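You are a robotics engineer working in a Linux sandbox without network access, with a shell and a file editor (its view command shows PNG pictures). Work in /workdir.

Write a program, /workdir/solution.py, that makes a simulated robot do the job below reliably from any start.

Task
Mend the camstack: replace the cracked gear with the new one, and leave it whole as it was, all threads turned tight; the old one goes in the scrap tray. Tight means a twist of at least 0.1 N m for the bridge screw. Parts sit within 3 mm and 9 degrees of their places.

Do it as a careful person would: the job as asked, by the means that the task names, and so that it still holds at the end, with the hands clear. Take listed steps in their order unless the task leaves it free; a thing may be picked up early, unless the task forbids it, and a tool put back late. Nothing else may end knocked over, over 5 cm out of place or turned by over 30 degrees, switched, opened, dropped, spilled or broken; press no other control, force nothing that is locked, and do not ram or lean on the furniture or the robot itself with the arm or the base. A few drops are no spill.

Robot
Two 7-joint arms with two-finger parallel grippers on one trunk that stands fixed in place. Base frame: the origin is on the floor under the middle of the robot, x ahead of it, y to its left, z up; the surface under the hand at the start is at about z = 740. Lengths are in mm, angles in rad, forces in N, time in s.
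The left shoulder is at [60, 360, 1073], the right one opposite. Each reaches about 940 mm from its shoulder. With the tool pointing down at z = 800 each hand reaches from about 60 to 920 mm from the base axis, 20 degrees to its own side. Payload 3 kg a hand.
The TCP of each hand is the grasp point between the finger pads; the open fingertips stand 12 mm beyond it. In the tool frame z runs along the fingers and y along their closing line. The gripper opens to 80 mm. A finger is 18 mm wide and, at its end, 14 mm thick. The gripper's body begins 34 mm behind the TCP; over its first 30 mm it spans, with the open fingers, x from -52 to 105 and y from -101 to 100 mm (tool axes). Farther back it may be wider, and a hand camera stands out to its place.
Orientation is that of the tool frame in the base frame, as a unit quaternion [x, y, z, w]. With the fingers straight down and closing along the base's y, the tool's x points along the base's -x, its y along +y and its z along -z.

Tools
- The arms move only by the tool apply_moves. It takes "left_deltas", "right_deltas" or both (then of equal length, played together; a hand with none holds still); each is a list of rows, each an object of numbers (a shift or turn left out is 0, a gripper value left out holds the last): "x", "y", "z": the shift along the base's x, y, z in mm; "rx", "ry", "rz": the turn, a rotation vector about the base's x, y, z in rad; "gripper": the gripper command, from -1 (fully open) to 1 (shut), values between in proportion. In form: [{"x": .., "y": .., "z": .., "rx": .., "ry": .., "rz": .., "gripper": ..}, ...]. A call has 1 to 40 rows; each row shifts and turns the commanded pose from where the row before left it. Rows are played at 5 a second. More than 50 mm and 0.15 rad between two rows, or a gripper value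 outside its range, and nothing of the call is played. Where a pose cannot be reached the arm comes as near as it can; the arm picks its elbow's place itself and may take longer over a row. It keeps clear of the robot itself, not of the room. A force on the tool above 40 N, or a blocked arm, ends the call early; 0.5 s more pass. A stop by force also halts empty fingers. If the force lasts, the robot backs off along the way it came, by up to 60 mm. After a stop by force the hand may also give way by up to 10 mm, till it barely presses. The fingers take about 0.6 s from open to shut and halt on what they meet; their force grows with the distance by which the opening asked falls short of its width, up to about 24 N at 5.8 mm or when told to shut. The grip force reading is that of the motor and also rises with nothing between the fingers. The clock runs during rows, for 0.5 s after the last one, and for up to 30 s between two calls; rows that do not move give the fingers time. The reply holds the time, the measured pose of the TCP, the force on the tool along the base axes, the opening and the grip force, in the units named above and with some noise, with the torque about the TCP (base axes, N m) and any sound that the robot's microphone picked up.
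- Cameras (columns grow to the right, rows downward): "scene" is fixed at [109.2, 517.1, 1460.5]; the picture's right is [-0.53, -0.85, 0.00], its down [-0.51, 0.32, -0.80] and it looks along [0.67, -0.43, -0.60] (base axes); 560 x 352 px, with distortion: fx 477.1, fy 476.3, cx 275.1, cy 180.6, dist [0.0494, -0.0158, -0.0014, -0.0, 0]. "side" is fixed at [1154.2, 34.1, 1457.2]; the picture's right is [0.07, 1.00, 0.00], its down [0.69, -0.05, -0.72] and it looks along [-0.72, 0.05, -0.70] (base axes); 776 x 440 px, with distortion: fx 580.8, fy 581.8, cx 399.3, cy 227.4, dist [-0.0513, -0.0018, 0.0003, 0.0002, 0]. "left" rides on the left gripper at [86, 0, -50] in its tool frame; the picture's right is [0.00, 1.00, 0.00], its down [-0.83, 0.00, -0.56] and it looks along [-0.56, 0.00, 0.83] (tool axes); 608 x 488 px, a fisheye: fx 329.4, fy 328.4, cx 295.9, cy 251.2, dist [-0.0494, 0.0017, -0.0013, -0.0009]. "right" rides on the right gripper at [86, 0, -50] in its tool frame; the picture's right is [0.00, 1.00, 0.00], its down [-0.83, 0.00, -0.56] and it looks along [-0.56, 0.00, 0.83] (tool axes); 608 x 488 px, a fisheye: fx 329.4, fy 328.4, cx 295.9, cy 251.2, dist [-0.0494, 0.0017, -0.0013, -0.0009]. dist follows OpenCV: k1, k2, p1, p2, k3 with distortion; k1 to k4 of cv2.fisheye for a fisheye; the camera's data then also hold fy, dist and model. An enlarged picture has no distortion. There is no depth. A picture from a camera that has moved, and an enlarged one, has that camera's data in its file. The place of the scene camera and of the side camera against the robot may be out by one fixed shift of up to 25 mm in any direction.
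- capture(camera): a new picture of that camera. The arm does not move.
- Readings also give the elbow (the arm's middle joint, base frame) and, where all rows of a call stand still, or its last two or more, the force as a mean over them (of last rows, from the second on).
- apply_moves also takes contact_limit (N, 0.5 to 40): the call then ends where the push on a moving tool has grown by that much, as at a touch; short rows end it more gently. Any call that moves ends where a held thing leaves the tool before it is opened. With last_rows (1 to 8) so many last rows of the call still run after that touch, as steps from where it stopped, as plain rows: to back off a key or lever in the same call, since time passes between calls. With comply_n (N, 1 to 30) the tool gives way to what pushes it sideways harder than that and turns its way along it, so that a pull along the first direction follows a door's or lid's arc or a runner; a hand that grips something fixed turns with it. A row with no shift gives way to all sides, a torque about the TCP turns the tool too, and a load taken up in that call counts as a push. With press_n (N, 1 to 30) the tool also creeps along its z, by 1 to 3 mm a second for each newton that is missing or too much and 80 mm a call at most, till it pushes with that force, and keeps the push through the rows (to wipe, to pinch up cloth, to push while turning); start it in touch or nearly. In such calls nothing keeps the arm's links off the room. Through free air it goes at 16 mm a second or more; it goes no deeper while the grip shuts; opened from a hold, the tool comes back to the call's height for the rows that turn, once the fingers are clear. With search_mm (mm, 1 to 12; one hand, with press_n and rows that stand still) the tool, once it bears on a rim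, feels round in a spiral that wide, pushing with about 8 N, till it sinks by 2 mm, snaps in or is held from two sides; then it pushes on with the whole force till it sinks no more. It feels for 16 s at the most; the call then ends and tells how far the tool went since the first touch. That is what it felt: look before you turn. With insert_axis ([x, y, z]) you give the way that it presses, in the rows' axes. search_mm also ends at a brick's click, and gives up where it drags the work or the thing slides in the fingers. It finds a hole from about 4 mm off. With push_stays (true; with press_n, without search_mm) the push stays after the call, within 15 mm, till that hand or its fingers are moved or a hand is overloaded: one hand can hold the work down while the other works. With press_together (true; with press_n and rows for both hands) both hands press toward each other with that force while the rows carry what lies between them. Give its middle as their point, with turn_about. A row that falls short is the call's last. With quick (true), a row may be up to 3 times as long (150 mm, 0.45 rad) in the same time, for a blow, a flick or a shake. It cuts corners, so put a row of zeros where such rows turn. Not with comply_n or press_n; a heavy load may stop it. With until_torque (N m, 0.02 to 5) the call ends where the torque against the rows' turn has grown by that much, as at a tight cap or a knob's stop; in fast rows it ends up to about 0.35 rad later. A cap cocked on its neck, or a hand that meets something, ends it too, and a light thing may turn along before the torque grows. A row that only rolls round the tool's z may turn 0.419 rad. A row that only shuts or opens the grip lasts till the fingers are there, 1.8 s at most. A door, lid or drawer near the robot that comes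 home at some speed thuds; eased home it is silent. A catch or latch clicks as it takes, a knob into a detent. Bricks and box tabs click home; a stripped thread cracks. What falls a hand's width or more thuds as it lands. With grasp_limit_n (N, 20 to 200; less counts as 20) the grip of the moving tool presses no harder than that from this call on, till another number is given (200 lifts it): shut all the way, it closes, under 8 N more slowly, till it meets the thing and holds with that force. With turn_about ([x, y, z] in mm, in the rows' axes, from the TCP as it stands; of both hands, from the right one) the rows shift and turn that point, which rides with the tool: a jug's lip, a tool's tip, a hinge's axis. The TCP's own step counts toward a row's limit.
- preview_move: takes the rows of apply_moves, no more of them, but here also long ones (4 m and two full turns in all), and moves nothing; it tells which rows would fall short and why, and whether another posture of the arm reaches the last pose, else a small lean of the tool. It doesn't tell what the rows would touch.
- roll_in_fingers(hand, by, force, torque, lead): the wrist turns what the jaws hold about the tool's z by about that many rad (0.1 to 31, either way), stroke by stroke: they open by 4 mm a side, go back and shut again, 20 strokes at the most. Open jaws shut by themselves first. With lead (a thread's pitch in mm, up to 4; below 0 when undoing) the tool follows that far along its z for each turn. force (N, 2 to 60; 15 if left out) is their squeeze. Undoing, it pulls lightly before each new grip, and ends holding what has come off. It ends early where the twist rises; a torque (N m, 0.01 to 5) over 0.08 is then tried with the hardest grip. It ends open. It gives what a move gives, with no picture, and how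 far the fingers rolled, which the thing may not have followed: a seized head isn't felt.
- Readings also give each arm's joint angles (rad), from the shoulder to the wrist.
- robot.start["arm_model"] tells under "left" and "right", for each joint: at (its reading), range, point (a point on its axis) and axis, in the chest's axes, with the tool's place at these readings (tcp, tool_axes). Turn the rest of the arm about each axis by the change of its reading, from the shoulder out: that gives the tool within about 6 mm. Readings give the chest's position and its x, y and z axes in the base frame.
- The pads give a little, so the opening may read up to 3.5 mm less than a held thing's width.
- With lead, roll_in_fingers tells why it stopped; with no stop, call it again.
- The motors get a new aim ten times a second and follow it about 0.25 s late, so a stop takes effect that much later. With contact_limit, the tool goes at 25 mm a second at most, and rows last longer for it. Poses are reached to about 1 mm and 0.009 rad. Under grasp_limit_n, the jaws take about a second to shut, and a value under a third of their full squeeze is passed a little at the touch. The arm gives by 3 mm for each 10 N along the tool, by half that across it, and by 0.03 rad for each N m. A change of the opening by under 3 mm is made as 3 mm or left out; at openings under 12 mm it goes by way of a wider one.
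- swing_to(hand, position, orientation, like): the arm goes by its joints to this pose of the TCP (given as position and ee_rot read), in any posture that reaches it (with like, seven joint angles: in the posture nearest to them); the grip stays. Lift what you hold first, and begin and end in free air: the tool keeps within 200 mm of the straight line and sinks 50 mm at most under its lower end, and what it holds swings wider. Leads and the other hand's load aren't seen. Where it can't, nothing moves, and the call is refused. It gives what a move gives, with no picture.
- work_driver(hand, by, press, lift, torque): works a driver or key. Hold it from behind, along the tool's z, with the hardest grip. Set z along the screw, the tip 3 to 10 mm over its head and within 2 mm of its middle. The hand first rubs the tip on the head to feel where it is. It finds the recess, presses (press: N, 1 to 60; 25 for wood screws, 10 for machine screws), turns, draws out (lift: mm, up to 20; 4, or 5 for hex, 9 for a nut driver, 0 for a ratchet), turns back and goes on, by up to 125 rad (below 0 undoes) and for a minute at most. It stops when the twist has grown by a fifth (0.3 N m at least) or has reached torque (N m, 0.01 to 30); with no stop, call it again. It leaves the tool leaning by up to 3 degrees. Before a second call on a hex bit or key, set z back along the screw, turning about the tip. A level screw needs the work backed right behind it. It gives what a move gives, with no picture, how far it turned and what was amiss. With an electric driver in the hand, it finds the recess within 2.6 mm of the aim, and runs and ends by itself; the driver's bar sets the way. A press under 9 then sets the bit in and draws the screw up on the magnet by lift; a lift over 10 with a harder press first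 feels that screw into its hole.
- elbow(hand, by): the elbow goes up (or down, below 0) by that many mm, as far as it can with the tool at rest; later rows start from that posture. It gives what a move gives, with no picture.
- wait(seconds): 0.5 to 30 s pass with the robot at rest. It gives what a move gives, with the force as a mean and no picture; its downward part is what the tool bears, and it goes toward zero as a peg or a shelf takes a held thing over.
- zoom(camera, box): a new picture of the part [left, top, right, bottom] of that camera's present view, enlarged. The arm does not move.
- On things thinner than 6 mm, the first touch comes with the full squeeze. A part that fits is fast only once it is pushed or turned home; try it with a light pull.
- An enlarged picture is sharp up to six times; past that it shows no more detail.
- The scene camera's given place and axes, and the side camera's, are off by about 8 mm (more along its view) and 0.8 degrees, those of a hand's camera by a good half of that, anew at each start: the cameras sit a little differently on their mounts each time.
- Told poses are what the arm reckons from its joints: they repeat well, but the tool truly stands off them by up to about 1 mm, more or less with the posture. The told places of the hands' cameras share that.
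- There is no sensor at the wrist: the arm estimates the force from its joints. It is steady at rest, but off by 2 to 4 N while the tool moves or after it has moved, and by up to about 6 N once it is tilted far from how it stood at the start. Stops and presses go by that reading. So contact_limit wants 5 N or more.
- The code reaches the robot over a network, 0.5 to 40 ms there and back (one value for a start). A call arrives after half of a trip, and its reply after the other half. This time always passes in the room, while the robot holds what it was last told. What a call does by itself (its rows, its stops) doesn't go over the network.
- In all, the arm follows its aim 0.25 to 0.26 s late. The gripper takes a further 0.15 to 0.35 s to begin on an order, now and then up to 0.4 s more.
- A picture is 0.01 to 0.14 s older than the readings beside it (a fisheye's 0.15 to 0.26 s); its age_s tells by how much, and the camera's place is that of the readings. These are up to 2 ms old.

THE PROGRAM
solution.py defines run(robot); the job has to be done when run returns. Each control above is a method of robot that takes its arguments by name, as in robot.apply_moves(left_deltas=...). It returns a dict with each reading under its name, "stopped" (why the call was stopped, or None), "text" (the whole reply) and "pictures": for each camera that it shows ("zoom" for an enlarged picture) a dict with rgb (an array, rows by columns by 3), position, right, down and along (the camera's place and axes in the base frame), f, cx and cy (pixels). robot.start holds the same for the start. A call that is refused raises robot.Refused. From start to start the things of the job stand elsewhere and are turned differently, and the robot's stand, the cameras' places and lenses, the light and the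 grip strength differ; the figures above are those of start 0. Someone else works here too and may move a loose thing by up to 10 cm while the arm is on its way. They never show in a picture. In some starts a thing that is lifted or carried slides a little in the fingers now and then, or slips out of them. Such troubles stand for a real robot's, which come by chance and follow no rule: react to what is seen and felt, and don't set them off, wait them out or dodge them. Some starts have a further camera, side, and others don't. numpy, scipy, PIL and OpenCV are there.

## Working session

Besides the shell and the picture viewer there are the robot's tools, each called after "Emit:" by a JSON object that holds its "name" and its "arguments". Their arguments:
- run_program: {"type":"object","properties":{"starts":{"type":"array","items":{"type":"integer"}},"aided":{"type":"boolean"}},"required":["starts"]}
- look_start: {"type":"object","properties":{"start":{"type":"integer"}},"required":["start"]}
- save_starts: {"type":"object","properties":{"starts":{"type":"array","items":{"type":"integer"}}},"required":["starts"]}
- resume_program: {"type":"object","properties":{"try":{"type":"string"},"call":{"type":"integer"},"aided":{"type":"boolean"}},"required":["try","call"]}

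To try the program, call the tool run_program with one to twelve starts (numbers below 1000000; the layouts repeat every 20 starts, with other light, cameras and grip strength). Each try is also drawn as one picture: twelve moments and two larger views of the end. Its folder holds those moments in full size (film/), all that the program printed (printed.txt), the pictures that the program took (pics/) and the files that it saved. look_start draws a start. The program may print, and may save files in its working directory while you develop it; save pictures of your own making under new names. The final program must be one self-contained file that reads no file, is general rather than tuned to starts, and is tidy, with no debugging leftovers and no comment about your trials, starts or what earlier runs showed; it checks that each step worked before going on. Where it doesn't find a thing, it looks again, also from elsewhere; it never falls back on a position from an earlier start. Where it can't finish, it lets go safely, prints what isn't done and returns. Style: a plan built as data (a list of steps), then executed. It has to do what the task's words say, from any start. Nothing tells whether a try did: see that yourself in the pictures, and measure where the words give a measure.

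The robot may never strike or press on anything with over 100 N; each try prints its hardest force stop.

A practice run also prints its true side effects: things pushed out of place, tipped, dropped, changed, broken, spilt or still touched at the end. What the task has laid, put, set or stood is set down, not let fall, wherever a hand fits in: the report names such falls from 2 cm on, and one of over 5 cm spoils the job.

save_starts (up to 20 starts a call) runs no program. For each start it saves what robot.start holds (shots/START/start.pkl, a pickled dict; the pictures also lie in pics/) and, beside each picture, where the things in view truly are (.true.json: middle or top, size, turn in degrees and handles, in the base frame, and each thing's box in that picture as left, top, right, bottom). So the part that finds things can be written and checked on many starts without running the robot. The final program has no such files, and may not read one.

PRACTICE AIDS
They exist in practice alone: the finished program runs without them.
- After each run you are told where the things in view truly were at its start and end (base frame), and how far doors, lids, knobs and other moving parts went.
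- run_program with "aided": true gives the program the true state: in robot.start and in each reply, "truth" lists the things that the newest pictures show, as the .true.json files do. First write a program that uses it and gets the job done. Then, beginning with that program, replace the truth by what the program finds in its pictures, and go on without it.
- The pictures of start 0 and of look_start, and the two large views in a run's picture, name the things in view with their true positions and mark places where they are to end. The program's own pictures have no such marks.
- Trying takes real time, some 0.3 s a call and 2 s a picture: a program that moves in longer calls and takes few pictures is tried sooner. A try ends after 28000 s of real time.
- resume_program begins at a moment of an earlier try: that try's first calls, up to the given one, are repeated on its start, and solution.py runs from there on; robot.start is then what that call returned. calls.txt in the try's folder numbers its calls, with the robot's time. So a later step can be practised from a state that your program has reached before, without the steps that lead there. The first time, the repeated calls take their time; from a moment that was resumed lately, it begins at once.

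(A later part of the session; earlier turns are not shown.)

View /workdir/v/scenes.png

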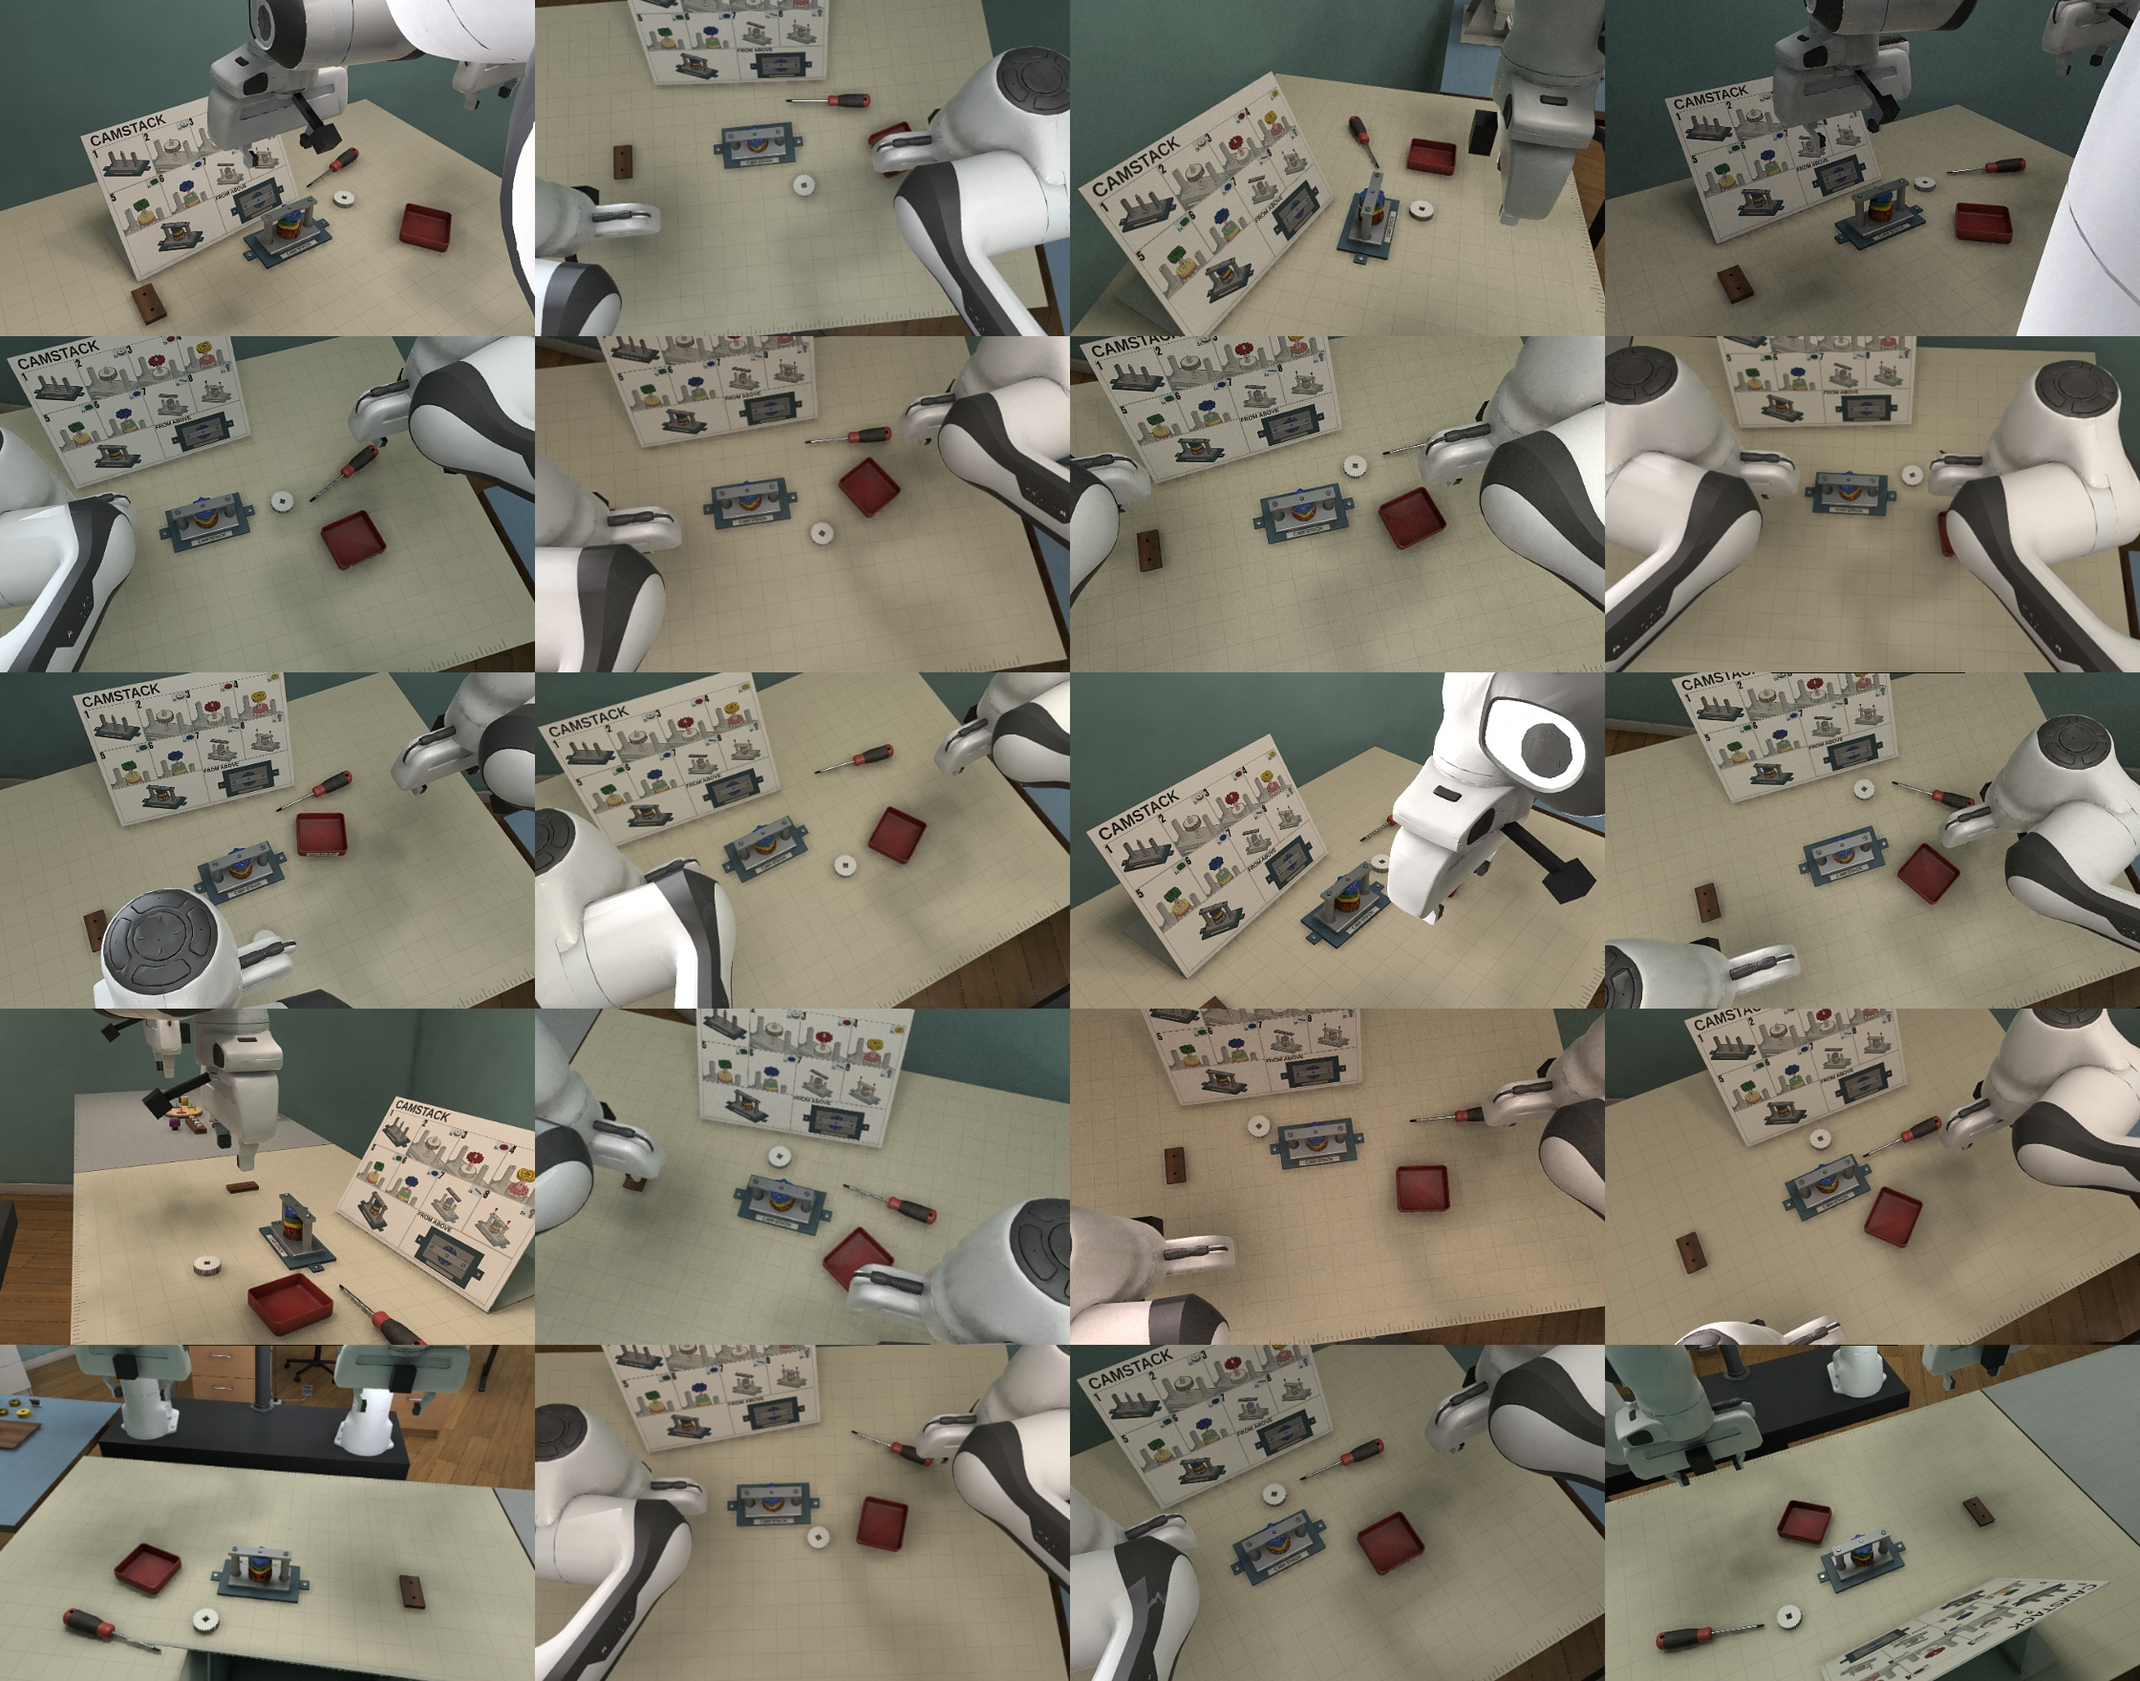

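```bash
cd /workdir; python3 -c "
import pickle
for s in range(20):
    d=pickle.load(open(f'shots/{s}/start.pkl','rb'))
    print(s,d['left_position'],d['right_position'],d['left_ee_rot'],d['right_ee_rot'],d['chest position'],list(d['pictures']), d['pictures']['left']['f'],d['pictures']['right']['f'],d['pictures']['left']['rgb'].shape)
"
cat > solution.py <<'E'
import numpy as np, cv2
from scipy.spatial.transform import Rotation as R
def run(robot):
    st={'r':robot.start}
    def go(hand,p,rot=None):
        r=st['r']; p0=np.array(r[hand+'_position']); q0=R.from_quat(r[hand+'_ee_rot'])
        q1=rot if rot is not None else q0
        d=np.array(p)-p0; w=(q1*q0.inv()).as_rotvec()
        n=int(max(np.linalg.norm(d)/40,np.linalg.norm(w)/0.12))+1
        rows=[dict(x=d[0]/n,y=d[1]/n,z=d[2]/n,rx=w[0]/n,ry=w[1]/n,rz=w[2]/n) for _ in range(n)]+[{}]
        st['r']=robot.apply_moves(**{hand+'_deltas':rows})
        print(st['r']['text']); print(list(st['r']), list(st['r']['pictures']))
    D=R.from_quat([0,1,0,0])
    print(robot.start.get('truth'))
    go('left',[640,220,1000],R.from_rotvec([0,-0.5,0])*D)
    r=robot.capture(camera='left'); print(r['text'])
    for b in ([150,50,450,290],[150,200,450,440]):
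        r=robot.zoom(camera='left',box=b); print(r['text']); print({k:(v if k!='rgb' else v.shape) for k,v in r['pictures']['zoom'].items()})
    go('left',[670,100,900],D)
    r=robot.capture(camera='left')
    r=robot.zoom(camera='left',box=[180,150,420,340])
    go('left',[600,100,830],R.from_rotvec([0,-0.5,0])*D)
    r=robot.capture(camera='left')
    r=robot.zoom(camera='left',box=[180,150,420,340])
E
```

```text
0 [540.0, 227.1, 1102.7] [535.6, -234.2, 1063.3] [0.0, 1.0, 0.0, 0.0] [-0.001, 1.0, 0.0, 0.0] [0.1, -0.1, 1072.6] ['scene', 'right', 'left', 'side'] 329.4 329.4 (488, 608, 3)
1 [522.1, 222.2, 1076.1] [570.3, -286.1, 1108.8] [0.0, 1.0, 0.0, 0.0] [0.0, 1.0, 0.0, 0.0] [0.1, -0.2, 1073.2] ['scene', 'right', 'left', 'side'] 329.4 329.4 (488, 608, 3)
2 [549.5, 283.2, 1078.3] [546.4, -271.4, 1082.0] [0.0, 1.0, 0.0, 0.0] [0.0, 1.0, 0.0, 0.0] [0.1, 0.1, 1073.1] ['scene', 'right', 'left', 'side'] 329.4 329.4 (488, 608, 3)
3 [550.5, 199.4, 1051.3] [509.8, -261.9, 1081.5] [0.0, 1.0, 0.0, 0.0] [0.0, 1.0, 0.0, 0.0] [-0.1, 0.1, 1073.1] ['scene', 'right', 'left', 'side'] 329.4 329.4 (488, 608, 3)
4 [577.0, 292.7, 1030.4] [577.3, -220.0, 1116.3] [-0.001, 1.0, 0.0, 0.0] [0.0, 1.0, 0.0, -0.001] [-0.2, 0.1, 1072.9] ['scene', 'right', 'left', 'side'] 329.4 329.4 (488, 608, 3)
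5 [515.6, 272.3, 1121.5] [648.1, -254.3, 1046.1] [0.0, 1.0, 0.0, 0.0] [0.0, 1.0, 0.0, 0.0] [-0.2, 0.0, 1072.9] ['scene', 'right', 'left', 'side'] 329.4 329.4 (488, 608, 3)
6 [633.3, 286.3, 1077.0] [559.3, -234.9, 1117.9] [0.0, 1.0, 0.0, 0.0] [0.001, 1.0, 0.0, 0.0] [0.1, 0.0, 1073.1] ['scene', 'right', 'left', 'side'] 329.4 329.4 (488, 608, 3)
7 [548.4, 193.7, 1095.2] [565.2, -185.6, 1079.8] [0.0, 1.0, 0.0, 0.0] [0.0, 1.0, 0.0, 0.0] [-0.1, -0.1, 1072.9] ['scene', 'right', 'left', 'side'] 329.4 329.4 (488, 608, 3)
8 [492.5, 237.3, 1121.5] [660.4, -196.1, 1112.9] [-0.001, 1.0, 0.0, 0.0] [-0.001, 1.0, 0.0, 0.001] [0.0, -0.1, 1073.2] ['scene', 'right', 'left', 'side'] 329.4 329.4 (488, 608, 3)
9 [568.9, 288.7, 1100.4] [589.9, -320.1, 1040.5] [0.004, 1.0, 0.001, -0.001] [0.0, 1.0, 0.0, 0.0] [0.1, 0.0, 1073.0] ['scene', 'right', 'left', 'side'] 329.4 329.4 (488, 608, 3)
10 [502.6, 192.6, 1104.7] [557.3, -221.5, 1123.3] [0.0, 1.0, 0.0, 0.0] [0.0, 1.0, 0.0, 0.0] [-0.3, -0.1, 1072.9] ['scene', 'right', 'left', 'side'] 329.4 329.4 (488, 608, 3)
11 [462.1, 305.0, 1122.9] [573.6, -140.1, 1023.5] [0.0, 1.0, 0.0, -0.001] [-0.001, 1.0, 0.0, 0.001] [0.2, -0.0, 1073.1] ['scene', 'right', 'left', 'side'] 329.4 329.4 (488, 608, 3)
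12 [515.4, 226.5, 1087.1] [538.2, -157.9, 1034.0] [0.0, 1.0, 0.0, 0.0] [-0.001, 1.0, 0.0, 0.0] [0.1, 0.1, 1072.8] ['scene', 'right', 'left', 'side'] 329.4 329.4 (488, 608, 3)
13 [596.1, 261.4, 1077.5] [496.1, -201.7, 1119.6] [0.001, 1.0, 0.0, 0.0] [0.001, 1.0, 0.0, -0.001] [-0.1, 0.1, 1073.0] ['scene', 'right', 'left', 'side'] 329.4 329.4 (488, 608, 3)
14 [478.5, 318.9, 1123.2] [625.6, -234.9, 1090.0] [0.0, 1.0, 0.0, 0.0] [0.0, 1.0, 0.001, 0.0] [0.1, -0.0, 1073.0] ['scene', 'right', 'left', 'side'] 329.4 329.4 (488, 608, 3)
15 [425.5, 294.9, 1023.4] [598.2, -158.0, 1023.9] [0.001, 1.0, 0.0, -0.001] [-0.001, 1.0, 0.001, -0.001] [0.0, -0.1, 1073.1] ['scene', 'right', 'left', 'side'] 329.4 329.4 (488, 608, 3)
16 [575.1, 310.6, 1110.1] [535.2, -151.9, 1087.9] [-0.002, 1.0, 0.001, 0.0] [0.0, 1.0, 0.0, 0.0] [0.1, 0.2, 1072.9] ['scene', 'right', 'left', 'side'] 329.4 329.4 (488, 608, 3)
17 [583.0, 283.8, 1037.2] [652.9, -231.8, 1060.5] [0.0, 1.0, 0.0, 0.0] [-0.001, 1.0, 0.0, 0.0] [-0.1, -0.1, 1073.0] ['scene', 'right', 'left', 'side'] 329.4 329.4 (488, 608, 3)
18 [621.0, 207.1, 1049.0] [569.7, -312.0, 1099.9] [-0.001, 1.0, 0.0, -0.001] [0.0, 1.0, 0.0, 0.0] [-0.1, -0.1, 1073.1] ['scene', 'right', 'left', 'side'] 329.4 329.4 (488, 608, 3)
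19 [592.4, 364.2, 1096.6] [546.3, -124.5, 1018.7] [0.0, 1.0, 0.0, 0.0] [0.0, 1.0, 0.001, 0.001] [0.1, 0.1, 1073.1] ['scene', 'right', 'left', 'side'] 329.4 329.4 (488, 608, 3)
```

Emit:
{"name": "run_program", "arguments": {"starts": [0], "aided": true}}

```text
start 0: the program ran to its end; ended at 6 s after 10 calls; force stops 0; side effects: none; picture: runs/002_start0/film.png
truly, at the start (base frame, mm): new gear middle [717.0, -88.0, 747.0], turned 34.0 degrees; red zigzag cam middle [680.0, 100.0, 783.0], turned -90.0 degrees; yellow scallop cam middle [680.0, 100.0, 794.0], turned -90.0 degrees; green blind hem cam middle [680.0, 100.0, 805.0], turned -90.0 degrees; blue wave cam middle [680.0, 100.0, 816.0], turned -90.0 degrees; bearing bridge middle [680.0, 100.0, 827.0], turned -90.0 degrees; bridge screw middle [680.0, 152.0, 826.0], turned -90.0 degrees; bridge screw middle [680.0, 48.0, 826.0], turned -90.0 degrees; cracked gear middle [680.0, 100.0, 771.0], turned -90.0 degrees; scrap top [545.0, -176.0, 744.0], turned -53.0 degrees; scrap tray middle [545.0, -176.0, 754.0], turned -53.0 degrees; leaflet middle [847.0, 221.0, 873.0], turned -84.0 degrees; screw block middle [670.0, 420.0, 745.0], turned 0.0 degrees; cross screwdriver middle [827.0, -139.0, 755.0], turned 104.0 degrees
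truly, at the end (base frame, mm): new gear middle [717.0, -88.0, 747.0], turned 34.0 degrees; red zigzag cam middle [680.0, 100.0, 783.0], turned -90.0 degrees; yellow scallop cam middle [680.0, 100.0, 794.0], turned -90.0 degrees; green blind hem cam middle [680.0, 100.0, 805.0], turned -90.0 degrees; blue wave cam middle [680.0, 100.0, 816.0], turned -90.0 degrees; bearing bridge middle [680.0, 100.0, 827.0], turned -90.0 degrees; bridge screw middle [680.0, 152.0, 826.0], turned -90.0 degrees; bridge screw middle [680.0, 48.0, 826.0], turned -90.0 degrees; cracked gear middle [680.0, 100.0, 771.0], turned -90.0 degrees; scrap top [545.0, -176.0, 744.0], turned -53.0 degrees; leaflet middle [847.0, 221.0, 873.0], turned -84.0 degrees; scrap tray middle [545.0, -176.0, 754.0], turned -53.0 degrees; screw block middle [670.0, 420.0, 745.0], turned 0.0 degrees; cross screwdriver middle [827.0, -139.0, 755.0], turned 104.0 degrees
576]), 'f': 520.6, 'cx': 293.6, 'cy': 155.7, 'age_s': 0.187, 'rgb': (608, 608, 3)}
time_s: 3.8
left_position: [670.6, 99.9, 900.2]
left_ee_rot: [-0.001, 1.0, 0.0, 0.002]
left_ft_force: [0.1, 0.1, 0.8]
left_ft_torque: [-0.11, -0.09, 0.02]
left_grip_width: 80.0
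left_gripper_force: 0.2
left_joint angles: [0.197, 0.553, 0.23, 1.756, -0.162, 0.846, 0.504]
left_elbow: [286.1, 295.0, 1299.9]
right_position: [535.6, -234.3, 1063.2]
right_ee_rot: [-0.001, 1.0, 0.0, 0.0]
right_ft_force: [0.1, 0.4, 0.4]
right_ft_torque: [0.01, 0.01, -0.05]
right_grip_width: 80.0
right_gripper_force: 0.0
right_joint angles: [0.154, -0.157, 0.101, 2.269, 0.017, 1.028, 0.244]
right_elbow: [90.0, -347.1, 1397.9]
left joints allow a turn about the tool's z of: [4.538, -2.094]
chest position: [0.1, -0.2, 1072.6]
chest axes: [[1.0, -0.0001, 0.0], [0.0001, 1.0, 0.0], [0.0, 0.0, 1.0]]
['stopped', 'text', 'time_s', 'left_position', 'left_ee_rot', 'left_ft_force', 'left_ft_torque', 'left_grip_width', 'left_gripper_force', 'left_joint angles', 'left_elbow', 'right_position', 'right_ee_rot', 'right_ft_force', 'right_ft_torque', 'right_grip_width', 'right_gripper_force', 'right_joint angles', 'right_elbow', "left joints allow a turn about the tool's z of", 'chest position', 'chest axes', 'truth', 'pictures'] []
time_s: 5.6
left_position: [599.6, 99.5, 830.3]
left_ee_rot: [0.001, 0.969, -0.003, 0.246]
left_ft_force: [-0.6, -1.4, 1.1]
left_ft_torque: [0.15, 0.05, 0.09]
left_grip_width: 80.0
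left_gripper_force: 0.0
left_joint angles: [0.826, 0.534, -0.461, 2.213, -0.899, -0.019, 1.374]
left_elbow: [239.0, 220.2, 1306.9]
right_position: [535.4, -234.3, 1063.3]
right_ee_rot: [-0.001, 1.0, 0.0, 0.0]
right_ft_force: [-0.5, 0.9, 0.0]
right_ft_torque: [0.0, 0.04, -0.09]
right_grip_width: 80.0
right_gripper_force: 0.0
right_joint angles: [0.154, -0.157, 0.101, 2.269, 0.017, 1.028, 0.243]
right_elbow: [90.0, -347.1, 1397.9]
left joints allow a turn about the tool's z of: [5.236, -2.443]
chest position: [-0.0, -0.2, 1072.6]
chest axes: [[1.0, 0.0, 0.0], [0.0, 1.0, 0.0], [0.0, 0.0, 1.0]]
['stopped', 'text', 'time_s', 'left_position', 'left_ee_rot', 'left_ft_force', 'left_ft_torque', 'left_grip_width', 'left_gripper_force', 'left_joint angles', 'left_elbow', 'right_position', 'right_ee_rot', 'right_ft_force', 'right_ft_torque', 'right_grip_width', 'right_gripper_force', 'right_joint angles', 'right_elbow', "left joints allow a turn about the tool's z of", 'chest position', 'chest axes', 'truth', 'pictures'] []
```

```bash
cd /workdir; ls -R runs/002_start0; cat runs/002_start0/calls.txt; head -c 4000 runs/002_start0/printed.txt
```

```text
runs/002_start0:
calls.txt
film
film.png
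pics
printed.txt
solution.py

runs/002_start0/film:
00_0s.png
01_0s.png
02_0s.png
03_6s.png
04_6s.png
05_6s.png
06_6s.png
07_6s.png
08_6s.png
09_6s.png
10_6s.png
11_6s.png

runs/002_start0/pics:
000_left.json
000_left.png
000_right.json
000_right.png
000_scene.json
000_scene.png
000_side.json
000_side.png
002_left.json
002_left.png
003_zoom.json
003_zoom.png
004_zoom.json
004_zoom.png
006_left.json
006_left.png
007_zoom.json
007_zoom.png
010_left.json
010_left.png
011_zoom.json
011_zoom.png
1 1.8 s apply_moves
2 1.8 s capture
3 1.9 s zoom
4 1.9 s zoom
5 3.8 s apply_moves
6 3.8 s capture
7 3.9 s zoom
8 5.6 s apply_moves
9 5.7 s capture
10 5.7 s zoom
[{'name': 'new gear', 'centre': [717.0, -88.0, 747.0], 'size': [52.0, 52.0, 14.0], 'yaw': 34.0, 'tilt': 0, 'foot_top_z': [740.0, 754.0]}, {'name': 'red zigzag cam', 'centre': [680.0, 100.0, 783.0], 'size': [50.0, 50.0, 11.0], 'yaw': -90.0, 'tilt': 0, 'foot_top_z': [778.0, 789.0]}, {'name': 'yellow scallop cam', 'centre': [680.0, 100.0, 794.0], 'size': [50.0, 50.0, 11.0], 'yaw': -90.0, 'tilt': 0, 'foot_top_z': [789.0, 800.0]}, {'name': 'green blind hem cam', 'centre': [680.0, 100.0, 805.0], 'size': [50.0, 50.0, 11.0], 'yaw': -90.0, 'tilt': 0, 'foot_top_z': [800.0, 811.0]}, {'name': 'blue wave cam', 'centre': [680.0, 100.0, 816.0], 'size': [50.0, 49.0, 11.0], 'yaw': -90.0, 'tilt': 0, 'foot_top_z': [811.0, 822.0]}, {'name': 'bearing bridge', 'centre': [680.0, 100.0, 827.0], 'size': [128.0, 22.0, 8.0], 'yaw': -90.0, 'tilt': 0, 'foot_top_z': [823.0, 831.0]}, {'name': 'bridge screw', 'centre': [680.0, 152.0, 826.0], 'size': [11.0, 11.0, 17.0], 'yaw': -90.0, 'tilt': 0, 'foot_top_z': [818.0, 835.0]}, {'name': 'bridge screw', 'centre': [680.0, 48.0, 826.0], 'size': [11.0, 11.0, 17.0], 'yaw': -90.0, 'tilt': 0, 'foot_top_z': [818.0, 835.0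]}, {'name': 'cracked gear', 'centre': [680.0, 100.0, 771.0], 'size': [52.0, 52.0, 14.0], 'yaw': -90.0, 'tilt': 0, 'foot_top_z': [764.0, 778.0]}, {'name': 'scrap', 'top': [545.0, -176.0, 744.0], 'size': [104.0, 94.0], 'yaw': -53.0}, {'name': 'scrap tray', 'centre': [545.0, -176.0, 754.0], 'size': [110.0, 100.0, 28.0], 'yaw': -53.0, 'tilt': 0, 'foot_top_z': [740.0, 768.0]}, {'name': 'leaflet', 'centre': [847.0, 221.0, 873.0], 'size': [420.0, 193.0, 265.0], 'yaw': -84.0, 'tilt': 0, 'foot_top_z': [740.0, 1005.0]}, {'name': 'screw block', 'centre': [670.0, 420.0, 745.0], 'size': [80.0, 40.0, 11.0], 'yaw': 0.0, 'tilt': 0, 'foot_top_z': [740.0, 751.0]}, {'name': 'cross screwdriver', 'centre': [827.0, -139.0, 755.0], 'size': [204.0, 34.0, 31.0], 'yaw': 104.0, 'tilt': 0, 'foot_top_z': [740.0, 771.0], 'handles': [[841.0, -194.0, 755.0]]}]
time_s: 1.8
left_position: [639.6, 220.2, 999.9]
left_ee_rot: [-0.001, 0.969, 0.001, 0.246]
left_ft_force: [-0.6, -0.4, 1.5]
left_ft_torque: [0.19, -0.03, 0.09]
left_grip_width: 80.0
left_gripper_force: 0.0
left_joint angles: [0.122, 0.091, 0.093, 2.327, -0.443, 0.262, 0.616]
left_elbow: [168.8, 338.9, 1380.0]
right_position: [535.6, -234.3, 1063.3]
right_ee_rot: [-0.001, 1.0, 0.0, 0.0]
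right_ft_force: [-0.8, 1.6, 0.2]
right_ft_torque: [-0.15, -0.03, 0.03]
right_grip_width: 80.0
right_gripper_force: 0.1
right_joint angles: [0.154, -0.157, 0.101, 2.269, 0.017, 1.028, 0.243]
right_elbow: [90.0, -347.1, 1397.9]
left joints allow a turn about the tool's z of: [4.363, -1.396]
chest position: [0.1, -0.1, 1072.6]
chest axes: [[1.0, 0.0, 0.0], [0.0, 1.0, 0.0], [0.0, 0.0, 1.0]]
['stopped', 'text', 'time_s', 'left_position', 'left_ee_rot', 'left_ft_force', 'left_ft_torque', 'left_grip_width', 'left_gripper_force', 'left_joint angles', 'left_elbow', 'right_position', 'right_ee_rot', 'right_ft_force', 'right_ft_torque', 'right_grip_width', 'right_gripper_force', 'right_joint angles', 'right_elbow', "left joints allow a turn about the tool's z of", 'chest position', 'chest axes', 'truth', 'pictures'] []
taken
1.54 times; it has an f, cx and cy of its own
{'position': array([ 539.4,  219.2, 1003.6]), 'right': array([-3.1e-03,  1.0e+00,  9.0e-04]), 'down': array([4.575e-01, 6.000e-04, 8.892e-01]), 'along': array([ 0.8892,  0.0031, -0.4575]), 'f': 507.6, 'cx': 293.5, 'cy': 476.7, 'age_s': 0.194, 'rgb': (608, 608, 3)}
1.58 times; it has an f, cx and cy of its own
{'position': array([ 539.5,  219.2, 1003.6]), 'right': array([-3.1e-03,  1.0e+00,  8.0e-04]), 'down': array([4.576e-01, 7.000e-04, 8.892e-01]), 'along': array([ 0.8892,  0.0031, -0.4576]), 'f': 520.6, 'cx': 293.6, 'cy': 155.7, 'age_s': 0.187, 'rgb': (608, 608, 3)}
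time_s: 3.8
left_position: [670.6, 99.9, 900.2]
left_ee_rot: [-0.001, 1.0, 0.0, 0.002]
left_ft_force: [0.1, 0.1, 0.8]
left_ft_torque: [-0.11, -0.09, 0.02]
left_grip_width: 80.
```

View /workdir/runs/002_start0/pics/004_zoom.png

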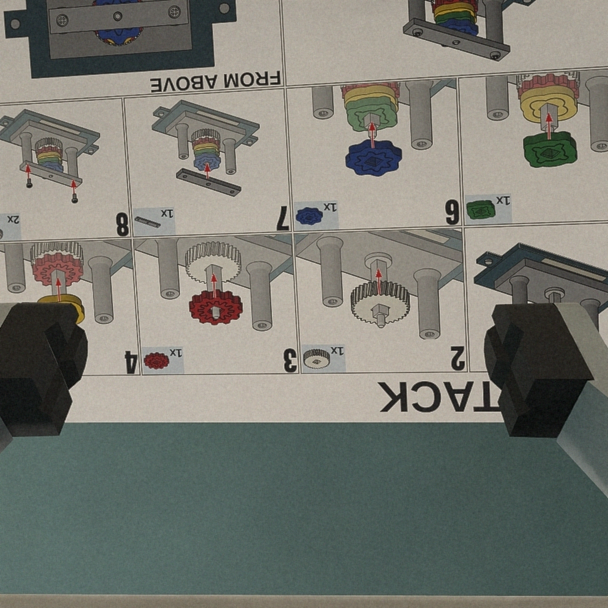

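View /workdir/runs/002_start0/pics/003_zoom.png

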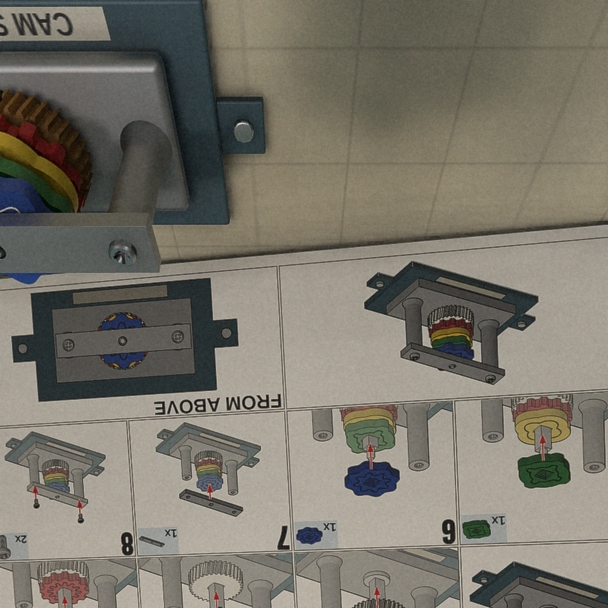

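View /workdir/runs/002_start0/pics/006_left.png

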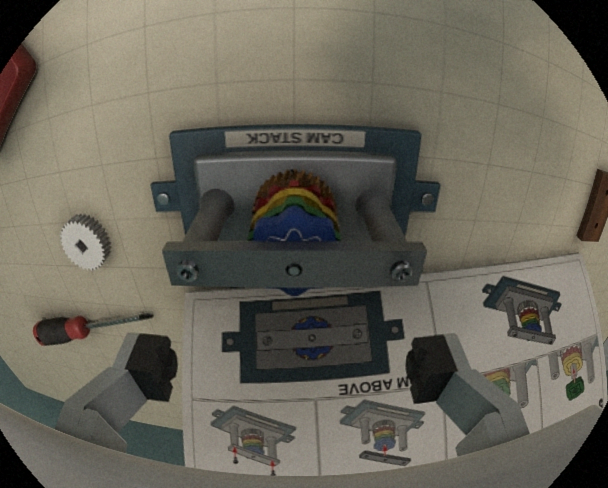

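View /workdir/runs/002_start0/pics/011_zoom.png

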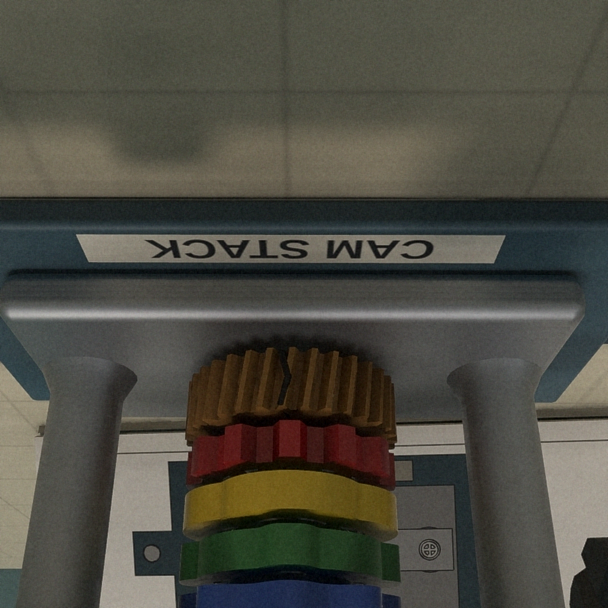

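```bash
cd /workdir; mkdir -p dev; cat > dev/lib0.py <<'E'
import numpy as np, cv2
from scipy.spatial.transform import Rotation as R
np.set_printoptions(precision=2,suppress=True,linewidth=200)
DOWN=R.from_quat([0,1,0,0])
def ori(yaw=0,pitch=0,roll=0):
    # yaw about base z; pitch>0 leans the fingers toward +x (before yaw)
    return R.from_rotvec([0,0,np.radians(yaw)])*R.from_rotvec([0,-np.radians(pitch),0])*R.from_rotvec([np.radians(roll),0,0])*DOWN
def project(pic,P):
    P=np.atleast_2d(np.array(P,float))-pic['position']
    c=np.stack([P@pic['right'],P@pic['down'],P@pic['along']],1)
    if pic.get('model')=='fisheye':
        r=np.hypot(c[:,0],c[:,1]); th=np.arctan2(r,c[:,2]); k=pic['dist']
        d=th*(1+k[0]*th**2+k[1]*th**4+k[2]*th**6+k[3]*th**8)/np.maximum(r,1e-9)
        return np.stack([pic['f']*c[:,0]*d+pic['cx'],pic['fy']*c[:,1]*d+pic['cy']],1)
    return np.stack([pic['f']*c[:,0]/c[:,2]+pic['cx'],pic.get('fy',pic['f'])*c[:,1]/c[:,2]+pic['cy']],1)
class B:
    def __init__(s,robot):
        s.robot=robot; s.r=robot.start; s.n=0
    def pos(s,h): return np.array(s.r[h+'_position'])
    def rot(s,h): return R.from_quat(s.r[h+'_ee_rot'])
    def show(s,h,tag=''):
        r=s.r
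        print(tag,'t',r['time_s'],h,r[h+'_position'],r[h+'_ee_rot'],'F',r[h+'_ft_force'],'T',r[h+'_ft_torque'],'w',r[h+'_grip_width'],'gf',r[h+'_gripper_force'],'STOP' if r['stopped'] else '',r['stopped'] or '')
        for l in r['text'].split('\n'):
            if not l.startswith(('time_s','left_','right_','chest','left joints','right joints')): print('   |',l)
    def call(s,name,h,**k):
        s.r=getattr(s.robot,name)(**k); s.show(h,name); return s.r
    def go(s,h,p=None,rot=None,step=40,grip=None,still=1,**kw):
        p0=s.pos(h); q0=s.rot(h)
        q1=rot if rot is not None else q0
        d=np.zeros(3) if p is None else np.array(p)-p0; w=(q1*q0.inv()).as_rotvec()
        n=int(max(np.linalg.norm(d)/step,np.linalg.norm(w)/0.12))+1
        rows=[dict(x=d[0]/n,y=d[1]/n,z=d[2]/n,rx=w[0]/n,ry=w[1]/n,rz=w[2]/n) for _ in range(n)]+[{} for _ in range(still)]
        if grip is not None: rows[0]['gripper']=1-grip/40
        s.r=s.robot.apply_moves(**{h+'_deltas':rows},**kw); s.show(h,'go'); return s.r
    def grip(s,h,w,**kw):
        s.r=s.robot.apply_moves(**{h+'_deltas':[{'gripper':1-w/40},{},{}]},**kw); s.show(h,'grip'); return s.r
    def save(s,pic,name):
        import pickle
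        cv2.imwrite(name+'.png',pic['rgb'][:,:,::-1]); pickle.dump((pic,{k:v for k,v in s.r.items() if k!='pictures'}),open(name+'.pkl','wb'))
    def cap(s,c,name=None):
        s.r=s.robot.capture(camera=c); p=s.r['pictures'][c]
        if name: s.save(p,name)
        return p
    def cam(s,h):
        q=s.rot(h); p=dict(position=s.pos(h)+q.apply([86,0,-50]),right=q.apply([0,1,0]),down=q.apply([-.8266,0,-.5627]),along=q.apply([-.5627,0,.8266]),f=329.4,fy=328.4,cx=295.9,cy=251.2,dist=[-0.0494,0.0017,-0.0013,-0.0009],model='fisheye')
        return p
    def zoom(s,h,P,rad,name=None):
        c=s.cam(h); u=project(c,P)[0]; r=max(rad*329/np.linalg.norm(np.array(P)-c['position']),20)
        box=[int(max(0,u[0]-r)),int(max(0,u[1]-r)),int(min(608,u[0]+r)),int(min(488,u[1]+r))]
        s.r=s.robot.zoom(camera=h,box=box); p=s.r['pictures']['zoom']
        if name: s.save(p,name)
        return p
    def look(s,h,P,dist,yaw=0,elev=90):
        # put the camera at dist from P, looking at it from elevation elev
        q=ori(yaw,(90-elev)-34.24)
        al=q.apply([-.5627,0,.8266]); cp=np.array(P)-dist*al
        return s.go(h,cp-q.apply([86,0,-50]),q)
    def truth(s,name=None):
        for t in s.r.get('truth',[]):
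            if name is None or name in t['name']: print('   T',t['name'],t.get('centre'),t.get('yaw'),t.get('tilt'))
E
cat > dev/p.py <<'E'
def run(robot):
    b=B(robot)
    b.look('left',[670,420,751],200,0,90); b.zoom('left',[670,420,751],50,'block')
    b.go('left',[600,200,980])
    b.look('left',[680,100,831],200,0,90); b.zoom('left',[680,100,831],110,'top');b.zoom('left',[680,152,831],15,'top_screw');b.zoom('left',[680,100,831],30,'top_mid')
    b.look('left',[680,100,831],200,0,10); b.zoom('left',[680,100,800],90,'side');b.zoom('left',[680,152,831],15,'side_screw')
    b.go('left',[500,200,980],ori())
    b.look('right',[717,-88,754],200,0,90); b.zoom('right',[717,-88,754],35,'gear')
    b.look('right',[827,-139,755],300,0,70); b.zoom('right',[827,-139,755],120,'driver')
    b.go('right',[500,-100,960],ori(90,50))
    b.zoom('right',[500,200,1020],130,'hand_y')
    b.go('left',[500,200,980],ori(90))
    b.zoom('right',[500,200,1020],130,'hand_x')
    b.zoom('right',[500,200,990],60,'hand_x2')
E
cat dev/lib0.py dev/p.py > solution.py
```

```text
(no output)
```

Emit:
{"name": "run_program", "arguments": {"starts": [0], "aided": true}}

```text
start 0: the program crashed; ended at 3 s after 2 calls; force stops 0; side effects: none; picture: runs/003_start0/film.png
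truly, at the start (base frame, mm): new gear middle [717.0, -88.0, 747.0], turned 34.0 degrees; red zigzag cam middle [680.0, 100.0, 783.0], turned -90.0 degrees; yellow scallop cam middle [680.0, 100.0, 794.0], turned -90.0 degrees; green blind hem cam middle [680.0, 100.0, 805.0], turned -90.0 degrees; blue wave cam middle [680.0, 100.0, 816.0], turned -90.0 degrees; bearing bridge middle [680.0, 100.0, 827.0], turned -90.0 degrees; bridge screw middle [680.0, 152.0, 826.0], turned -90.0 degrees; bridge screw middle [680.0, 48.0, 826.0], turned -90.0 degrees; cracked gear middle [680.0, 100.0, 771.0], turned -90.0 degrees; scrap top [545.0, -176.0, 744.0], turned -53.0 degrees; scrap tray middle [545.0, -176.0, 754.0], turned -53.0 degrees; leaflet middle [847.0, 221.0, 873.0], turned -84.0 degrees; screw block middle [670.0, 420.0, 745.0], turned 0.0 degrees; cross screwdriver middle [827.0, -139.0, 755.0], turned 104.0 degrees
truly, at the end (base frame, mm): new gear middle [717.0, -88.0, 747.0], turned 34.0 degrees; red zigzag cam middle [680.0, 100.0, 783.0], turned -90.0 degrees; yellow scallop cam middle [680.0, 100.0, 794.0], turned -90.0 degrees; green blind hem cam middle [680.0, 100.0, 805.0], turned -90.0 degrees; blue wave cam middle [680.0, 100.0, 816.0], turned -90.0 degrees; bearing bridge middle [680.0, 100.0, 827.0], turned -90.0 degrees; bridge screw middle [680.0, 152.0, 826.0], turned -90.0 degrees; bridge screw middle [680.0, 48.0, 826.0], turned -90.0 degrees; cracked gear middle [680.0, 100.0, 771.0], turned -90.0 degrees; scrap top [545.0, -176.0, 744.0], turned -53.0 degrees; screw block middle [670.0, 420.0, 745.0], turned 0.0 degrees; leaflet middle [847.0, 221.0, 873.0], turned -84.0 degrees; scrap tray middle [545.0, -176.0, 754.0], turned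 -53.0 degrees; cross screwdriver middle [827.0, -139.0, 755.0], turned 104.0 degrees
go t 2.6 left [712.4, 419.8, 860.5] [0.001, 0.955, 0.0, -0.296] F [-0.9, -1.1, 0.0] T [0.14, -0.08, -0.02] w 80.0 gf 0.0  
Traceback (most recent call last):
  File "solution.py", line 65, in run
    b.go('left',[600,200,980])
    ~~~~^^^^^^^^^^^^^^^^^^^^^^
  File "solution.py", line 29, in go
    p0=s.pos(h); q0=s.rot(h)
  File "solution.py", line 19, in pos
    def pos(s,h): return np.array(s.r[h+'_position'])
                                  ~~~^^^^^^^^^^^^^^^
KeyError: 'left_position'
```

```bash
cd /workdir; python3 - <<'E'
s=open('dev/lib0.py').read()
s=s.replace("s.r=s.robot.zoom(camera=h,box=box); p=s.r['pictures']['zoom']","z=s.robot.zoom(camera=h,box=box); p=z['pictures']['zoom']; s.r={**s.r,**z}")
s=s.replace("s.r=s.robot.capture(camera=c); p=s.r['pictures'][c]","z=s.robot.capture(camera=c); p=z['pictures'][c]; s.r={**s.r,**z}")
open('dev/lib0.py','w').write(s)
E
cat dev/lib0.py dev/p.py > solution.py
```

```text
(no output)
```

Emit:
{"name": "run_program", "arguments": {"starts": [0], "aided": true}}

```text
start 0: the program ran to its end; ended at 24 s after 20 calls; force stops 0; side effects: none; picture: runs/004_start0/film.png
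truly, at the start (base frame, mm): new gear middle [717.0, -88.0, 747.0], turned 34.0 degrees; red zigzag cam middle [680.0, 100.0, 783.0], turned -90.0 degrees; yellow scallop cam middle [680.0, 100.0, 794.0], turned -90.0 degrees; green blind hem cam middle [680.0, 100.0, 805.0], turned -90.0 degrees; blue wave cam middle [680.0, 100.0, 816.0], turned -90.0 degrees; bearing bridge middle [680.0, 100.0, 827.0], turned -90.0 degrees; bridge screw middle [680.0, 152.0, 826.0], turned -90.0 degrees; bridge screw middle [680.0, 48.0, 826.0], turned -90.0 degrees; cracked gear middle [680.0, 100.0, 771.0], turned -90.0 degrees; scrap top [545.0, -176.0, 744.0], turned -53.0 degrees; scrap tray middle [545.0, -176.0, 754.0], turned -53.0 degrees; leaflet middle [847.0, 221.0, 873.0], turned -84.0 degrees; screw block middle [670.0, 420.0, 745.0], turned 0.0 degrees; cross screwdriver middle [827.0, -139.0, 755.0], turned 104.0 degrees
truly, at the end (base frame, mm): new gear middle [717.0, -88.0, 747.0], turned 34.0 degrees; red zigzag cam middle [680.0, 100.0, 783.0], turned -90.0 degrees; yellow scallop cam middle [680.0, 100.0, 794.0], turned -90.0 degrees; green blind hem cam middle [680.0, 100.0, 805.0], turned -90.0 degrees; blue wave cam middle [680.0, 100.0, 816.0], turned -90.0 degrees; bearing bridge middle [680.0, 100.0, 827.0], turned -90.0 degrees; bridge screw middle [680.0, 152.0, 826.0], turned -90.0 degrees; bridge screw middle [680.0, 48.0, 826.0], turned -90.0 degrees; cracked gear middle [680.0, 100.0, 771.0], turned -90.0 degrees; scrap top [545.0, -176.0, 744.0], turned -53.0 degrees; scrap tray middle [545.0, -176.0, 754.0], turned -53.0 degrees; screw block middle [670.0, 420.0, 745.0], turned 0.0 degrees; leaflet middle [847.0, 221.0, 873.0], turned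 -84.0 degrees; cross screwdriver middle [827.0, -139.0, 755.0], turned 104.0 degrees
go t 2.6 left [712.2, 419.8, 860.4] [0.0, 0.956, -0.002, -0.293] F [-1.1, -1.5, 0.1] T [0.22, -0.13, -0.05] w 80.0 gf 0.0  
go t 4.8 left [600.9, 199.3, 980.8] [0.001, 0.956, 0.0, -0.292] F [-0.3, -0.7, -1.1] T [0.15, -0.11, 0.0] w 80.0 gf 0.2  
go t 6.4 left [693.9, 123.2, 950.4] [-0.001, 0.955, 0.001, -0.295] F [0.7, -1.3, 1.0] T [0.19, -0.07, -0.12] w 80.0 gf 0.0  
   | left hand out of reach, approached as far as the arm can: row 4 (row 4: the arm is stretched; short by 6.0 mm and 0.0 rad)
go t 10.5 left [578.5, 100.7, 893.4] [0.002, 0.923, -0.001, 0.386] F [-0.9, -0.9, 0.5] T [0.11, -0.09, 0.02] w 80.0 gf 0.1  
go t 12.9 left [499.4, 200.0, 980.4] [0.0, 1.0, 0.001, 0.002] F [1.2, -0.3, 1.6] T [0.01, 0.04, -0.04] w 80.0 gf 0.1  
go t 15.5 right [719.8, -114.4, 899.0] [-0.001, 0.97, 0.001, -0.244] F [-2.1, 1.3, -0.5] T [0.02, -0.24, -0.08] w 80.0 gf 0.0  
   | right hand out of reach, approached as far as the arm can: row 8 (row 8: the arm is stretched; short by 22.0 mm and 0.035 rad)
go t 16.3 right [726.1, -117.7, 906.5] [-0.001, 0.973, -0.002, -0.23] F [-2.4, 0.7, 0.3] T [0.07, -0.32, -0.02] w 80.0 gf 0.2  
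   | right hand out of reach, approached as far as the arm can: row 1 (row 1: the arm is stretched; short by 25.0 mm and 0.052 rad)
go t 20.8 right [500.5, -101.2, 959.5] [0.641, -0.64, -0.299, -0.301] F [-2.3, -0.3, -0.3] T [0.29, -0.12, -0.31] w 80.0 gf 0.2  
go t 24.4 left [500.4, 200.1, 980.1] [0.708, -0.706, 0.002, -0.003] F [-1.6, -0.3, 2.1] T [0.09, -0.18, -0.04] w 80.0 gf 0.1
```

```bash
cd /workdir; ls runs/004_start0; cat > dev/mont.py <<'E'
import sys,cv2,numpy as np
# usage: mont.py out cols size files...
out,cols,size=sys.argv[1],int(sys.argv[2]),int(sys.argv[3]); fs=sys.argv[4:]
ims=[]
for f in fs:
    im=cv2.imread(f); k=size/max(im.shape[:2]); im=cv2.resize(im,None,fx=k,fy=k,interpolation=cv2.INTER_AREA if k<1 else cv2.INTER_CUBIC)
    im=(255*(im/255.)**0.75).astype(np.uint8)
    cv2.putText(im,f.split('/')[-1][:-4],(3,14),0,0.5,(0,255,255),1); ims.append(im)
h=max(i.shape[0] for i in ims); w=max(i.shape[1] for i in ims)
W=np.zeros((h*((len(ims)+cols-1)//cols),w*cols,3),np.uint8)
for k,im in enumerate(ims): W[k//cols*h:k//cols*h+im.shape[0],k%cols*w:k%cols*w+im.shape[1]]=im
cv2.imwrite(out,W)
E
d=$(dirname $(find runs/004_start0 -name block.png)); echo $d; python3 dev/mont.py v/a.png 3 500 $d/{block,top,top_screw,top_mid,side,side_screw,gear,driver,hand_y,hand_x,hand_x2}.png
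```

```text
block.pkl
block.png
calls.txt
driver.pkl
driver.png
film
film.png
gear.pkl
gear.png
hand_x.pkl
hand_x.png
hand_x2.pkl
hand_x2.png
hand_y.pkl
hand_y.png
pics
printed.txt
side.pkl
side.png
side_screw.pkl
side_screw.png
solution.py
top.pkl
top.png
top_mid.pkl
top_mid.png
top_screw.pkl
top_screw.png
runs/004_start0
```

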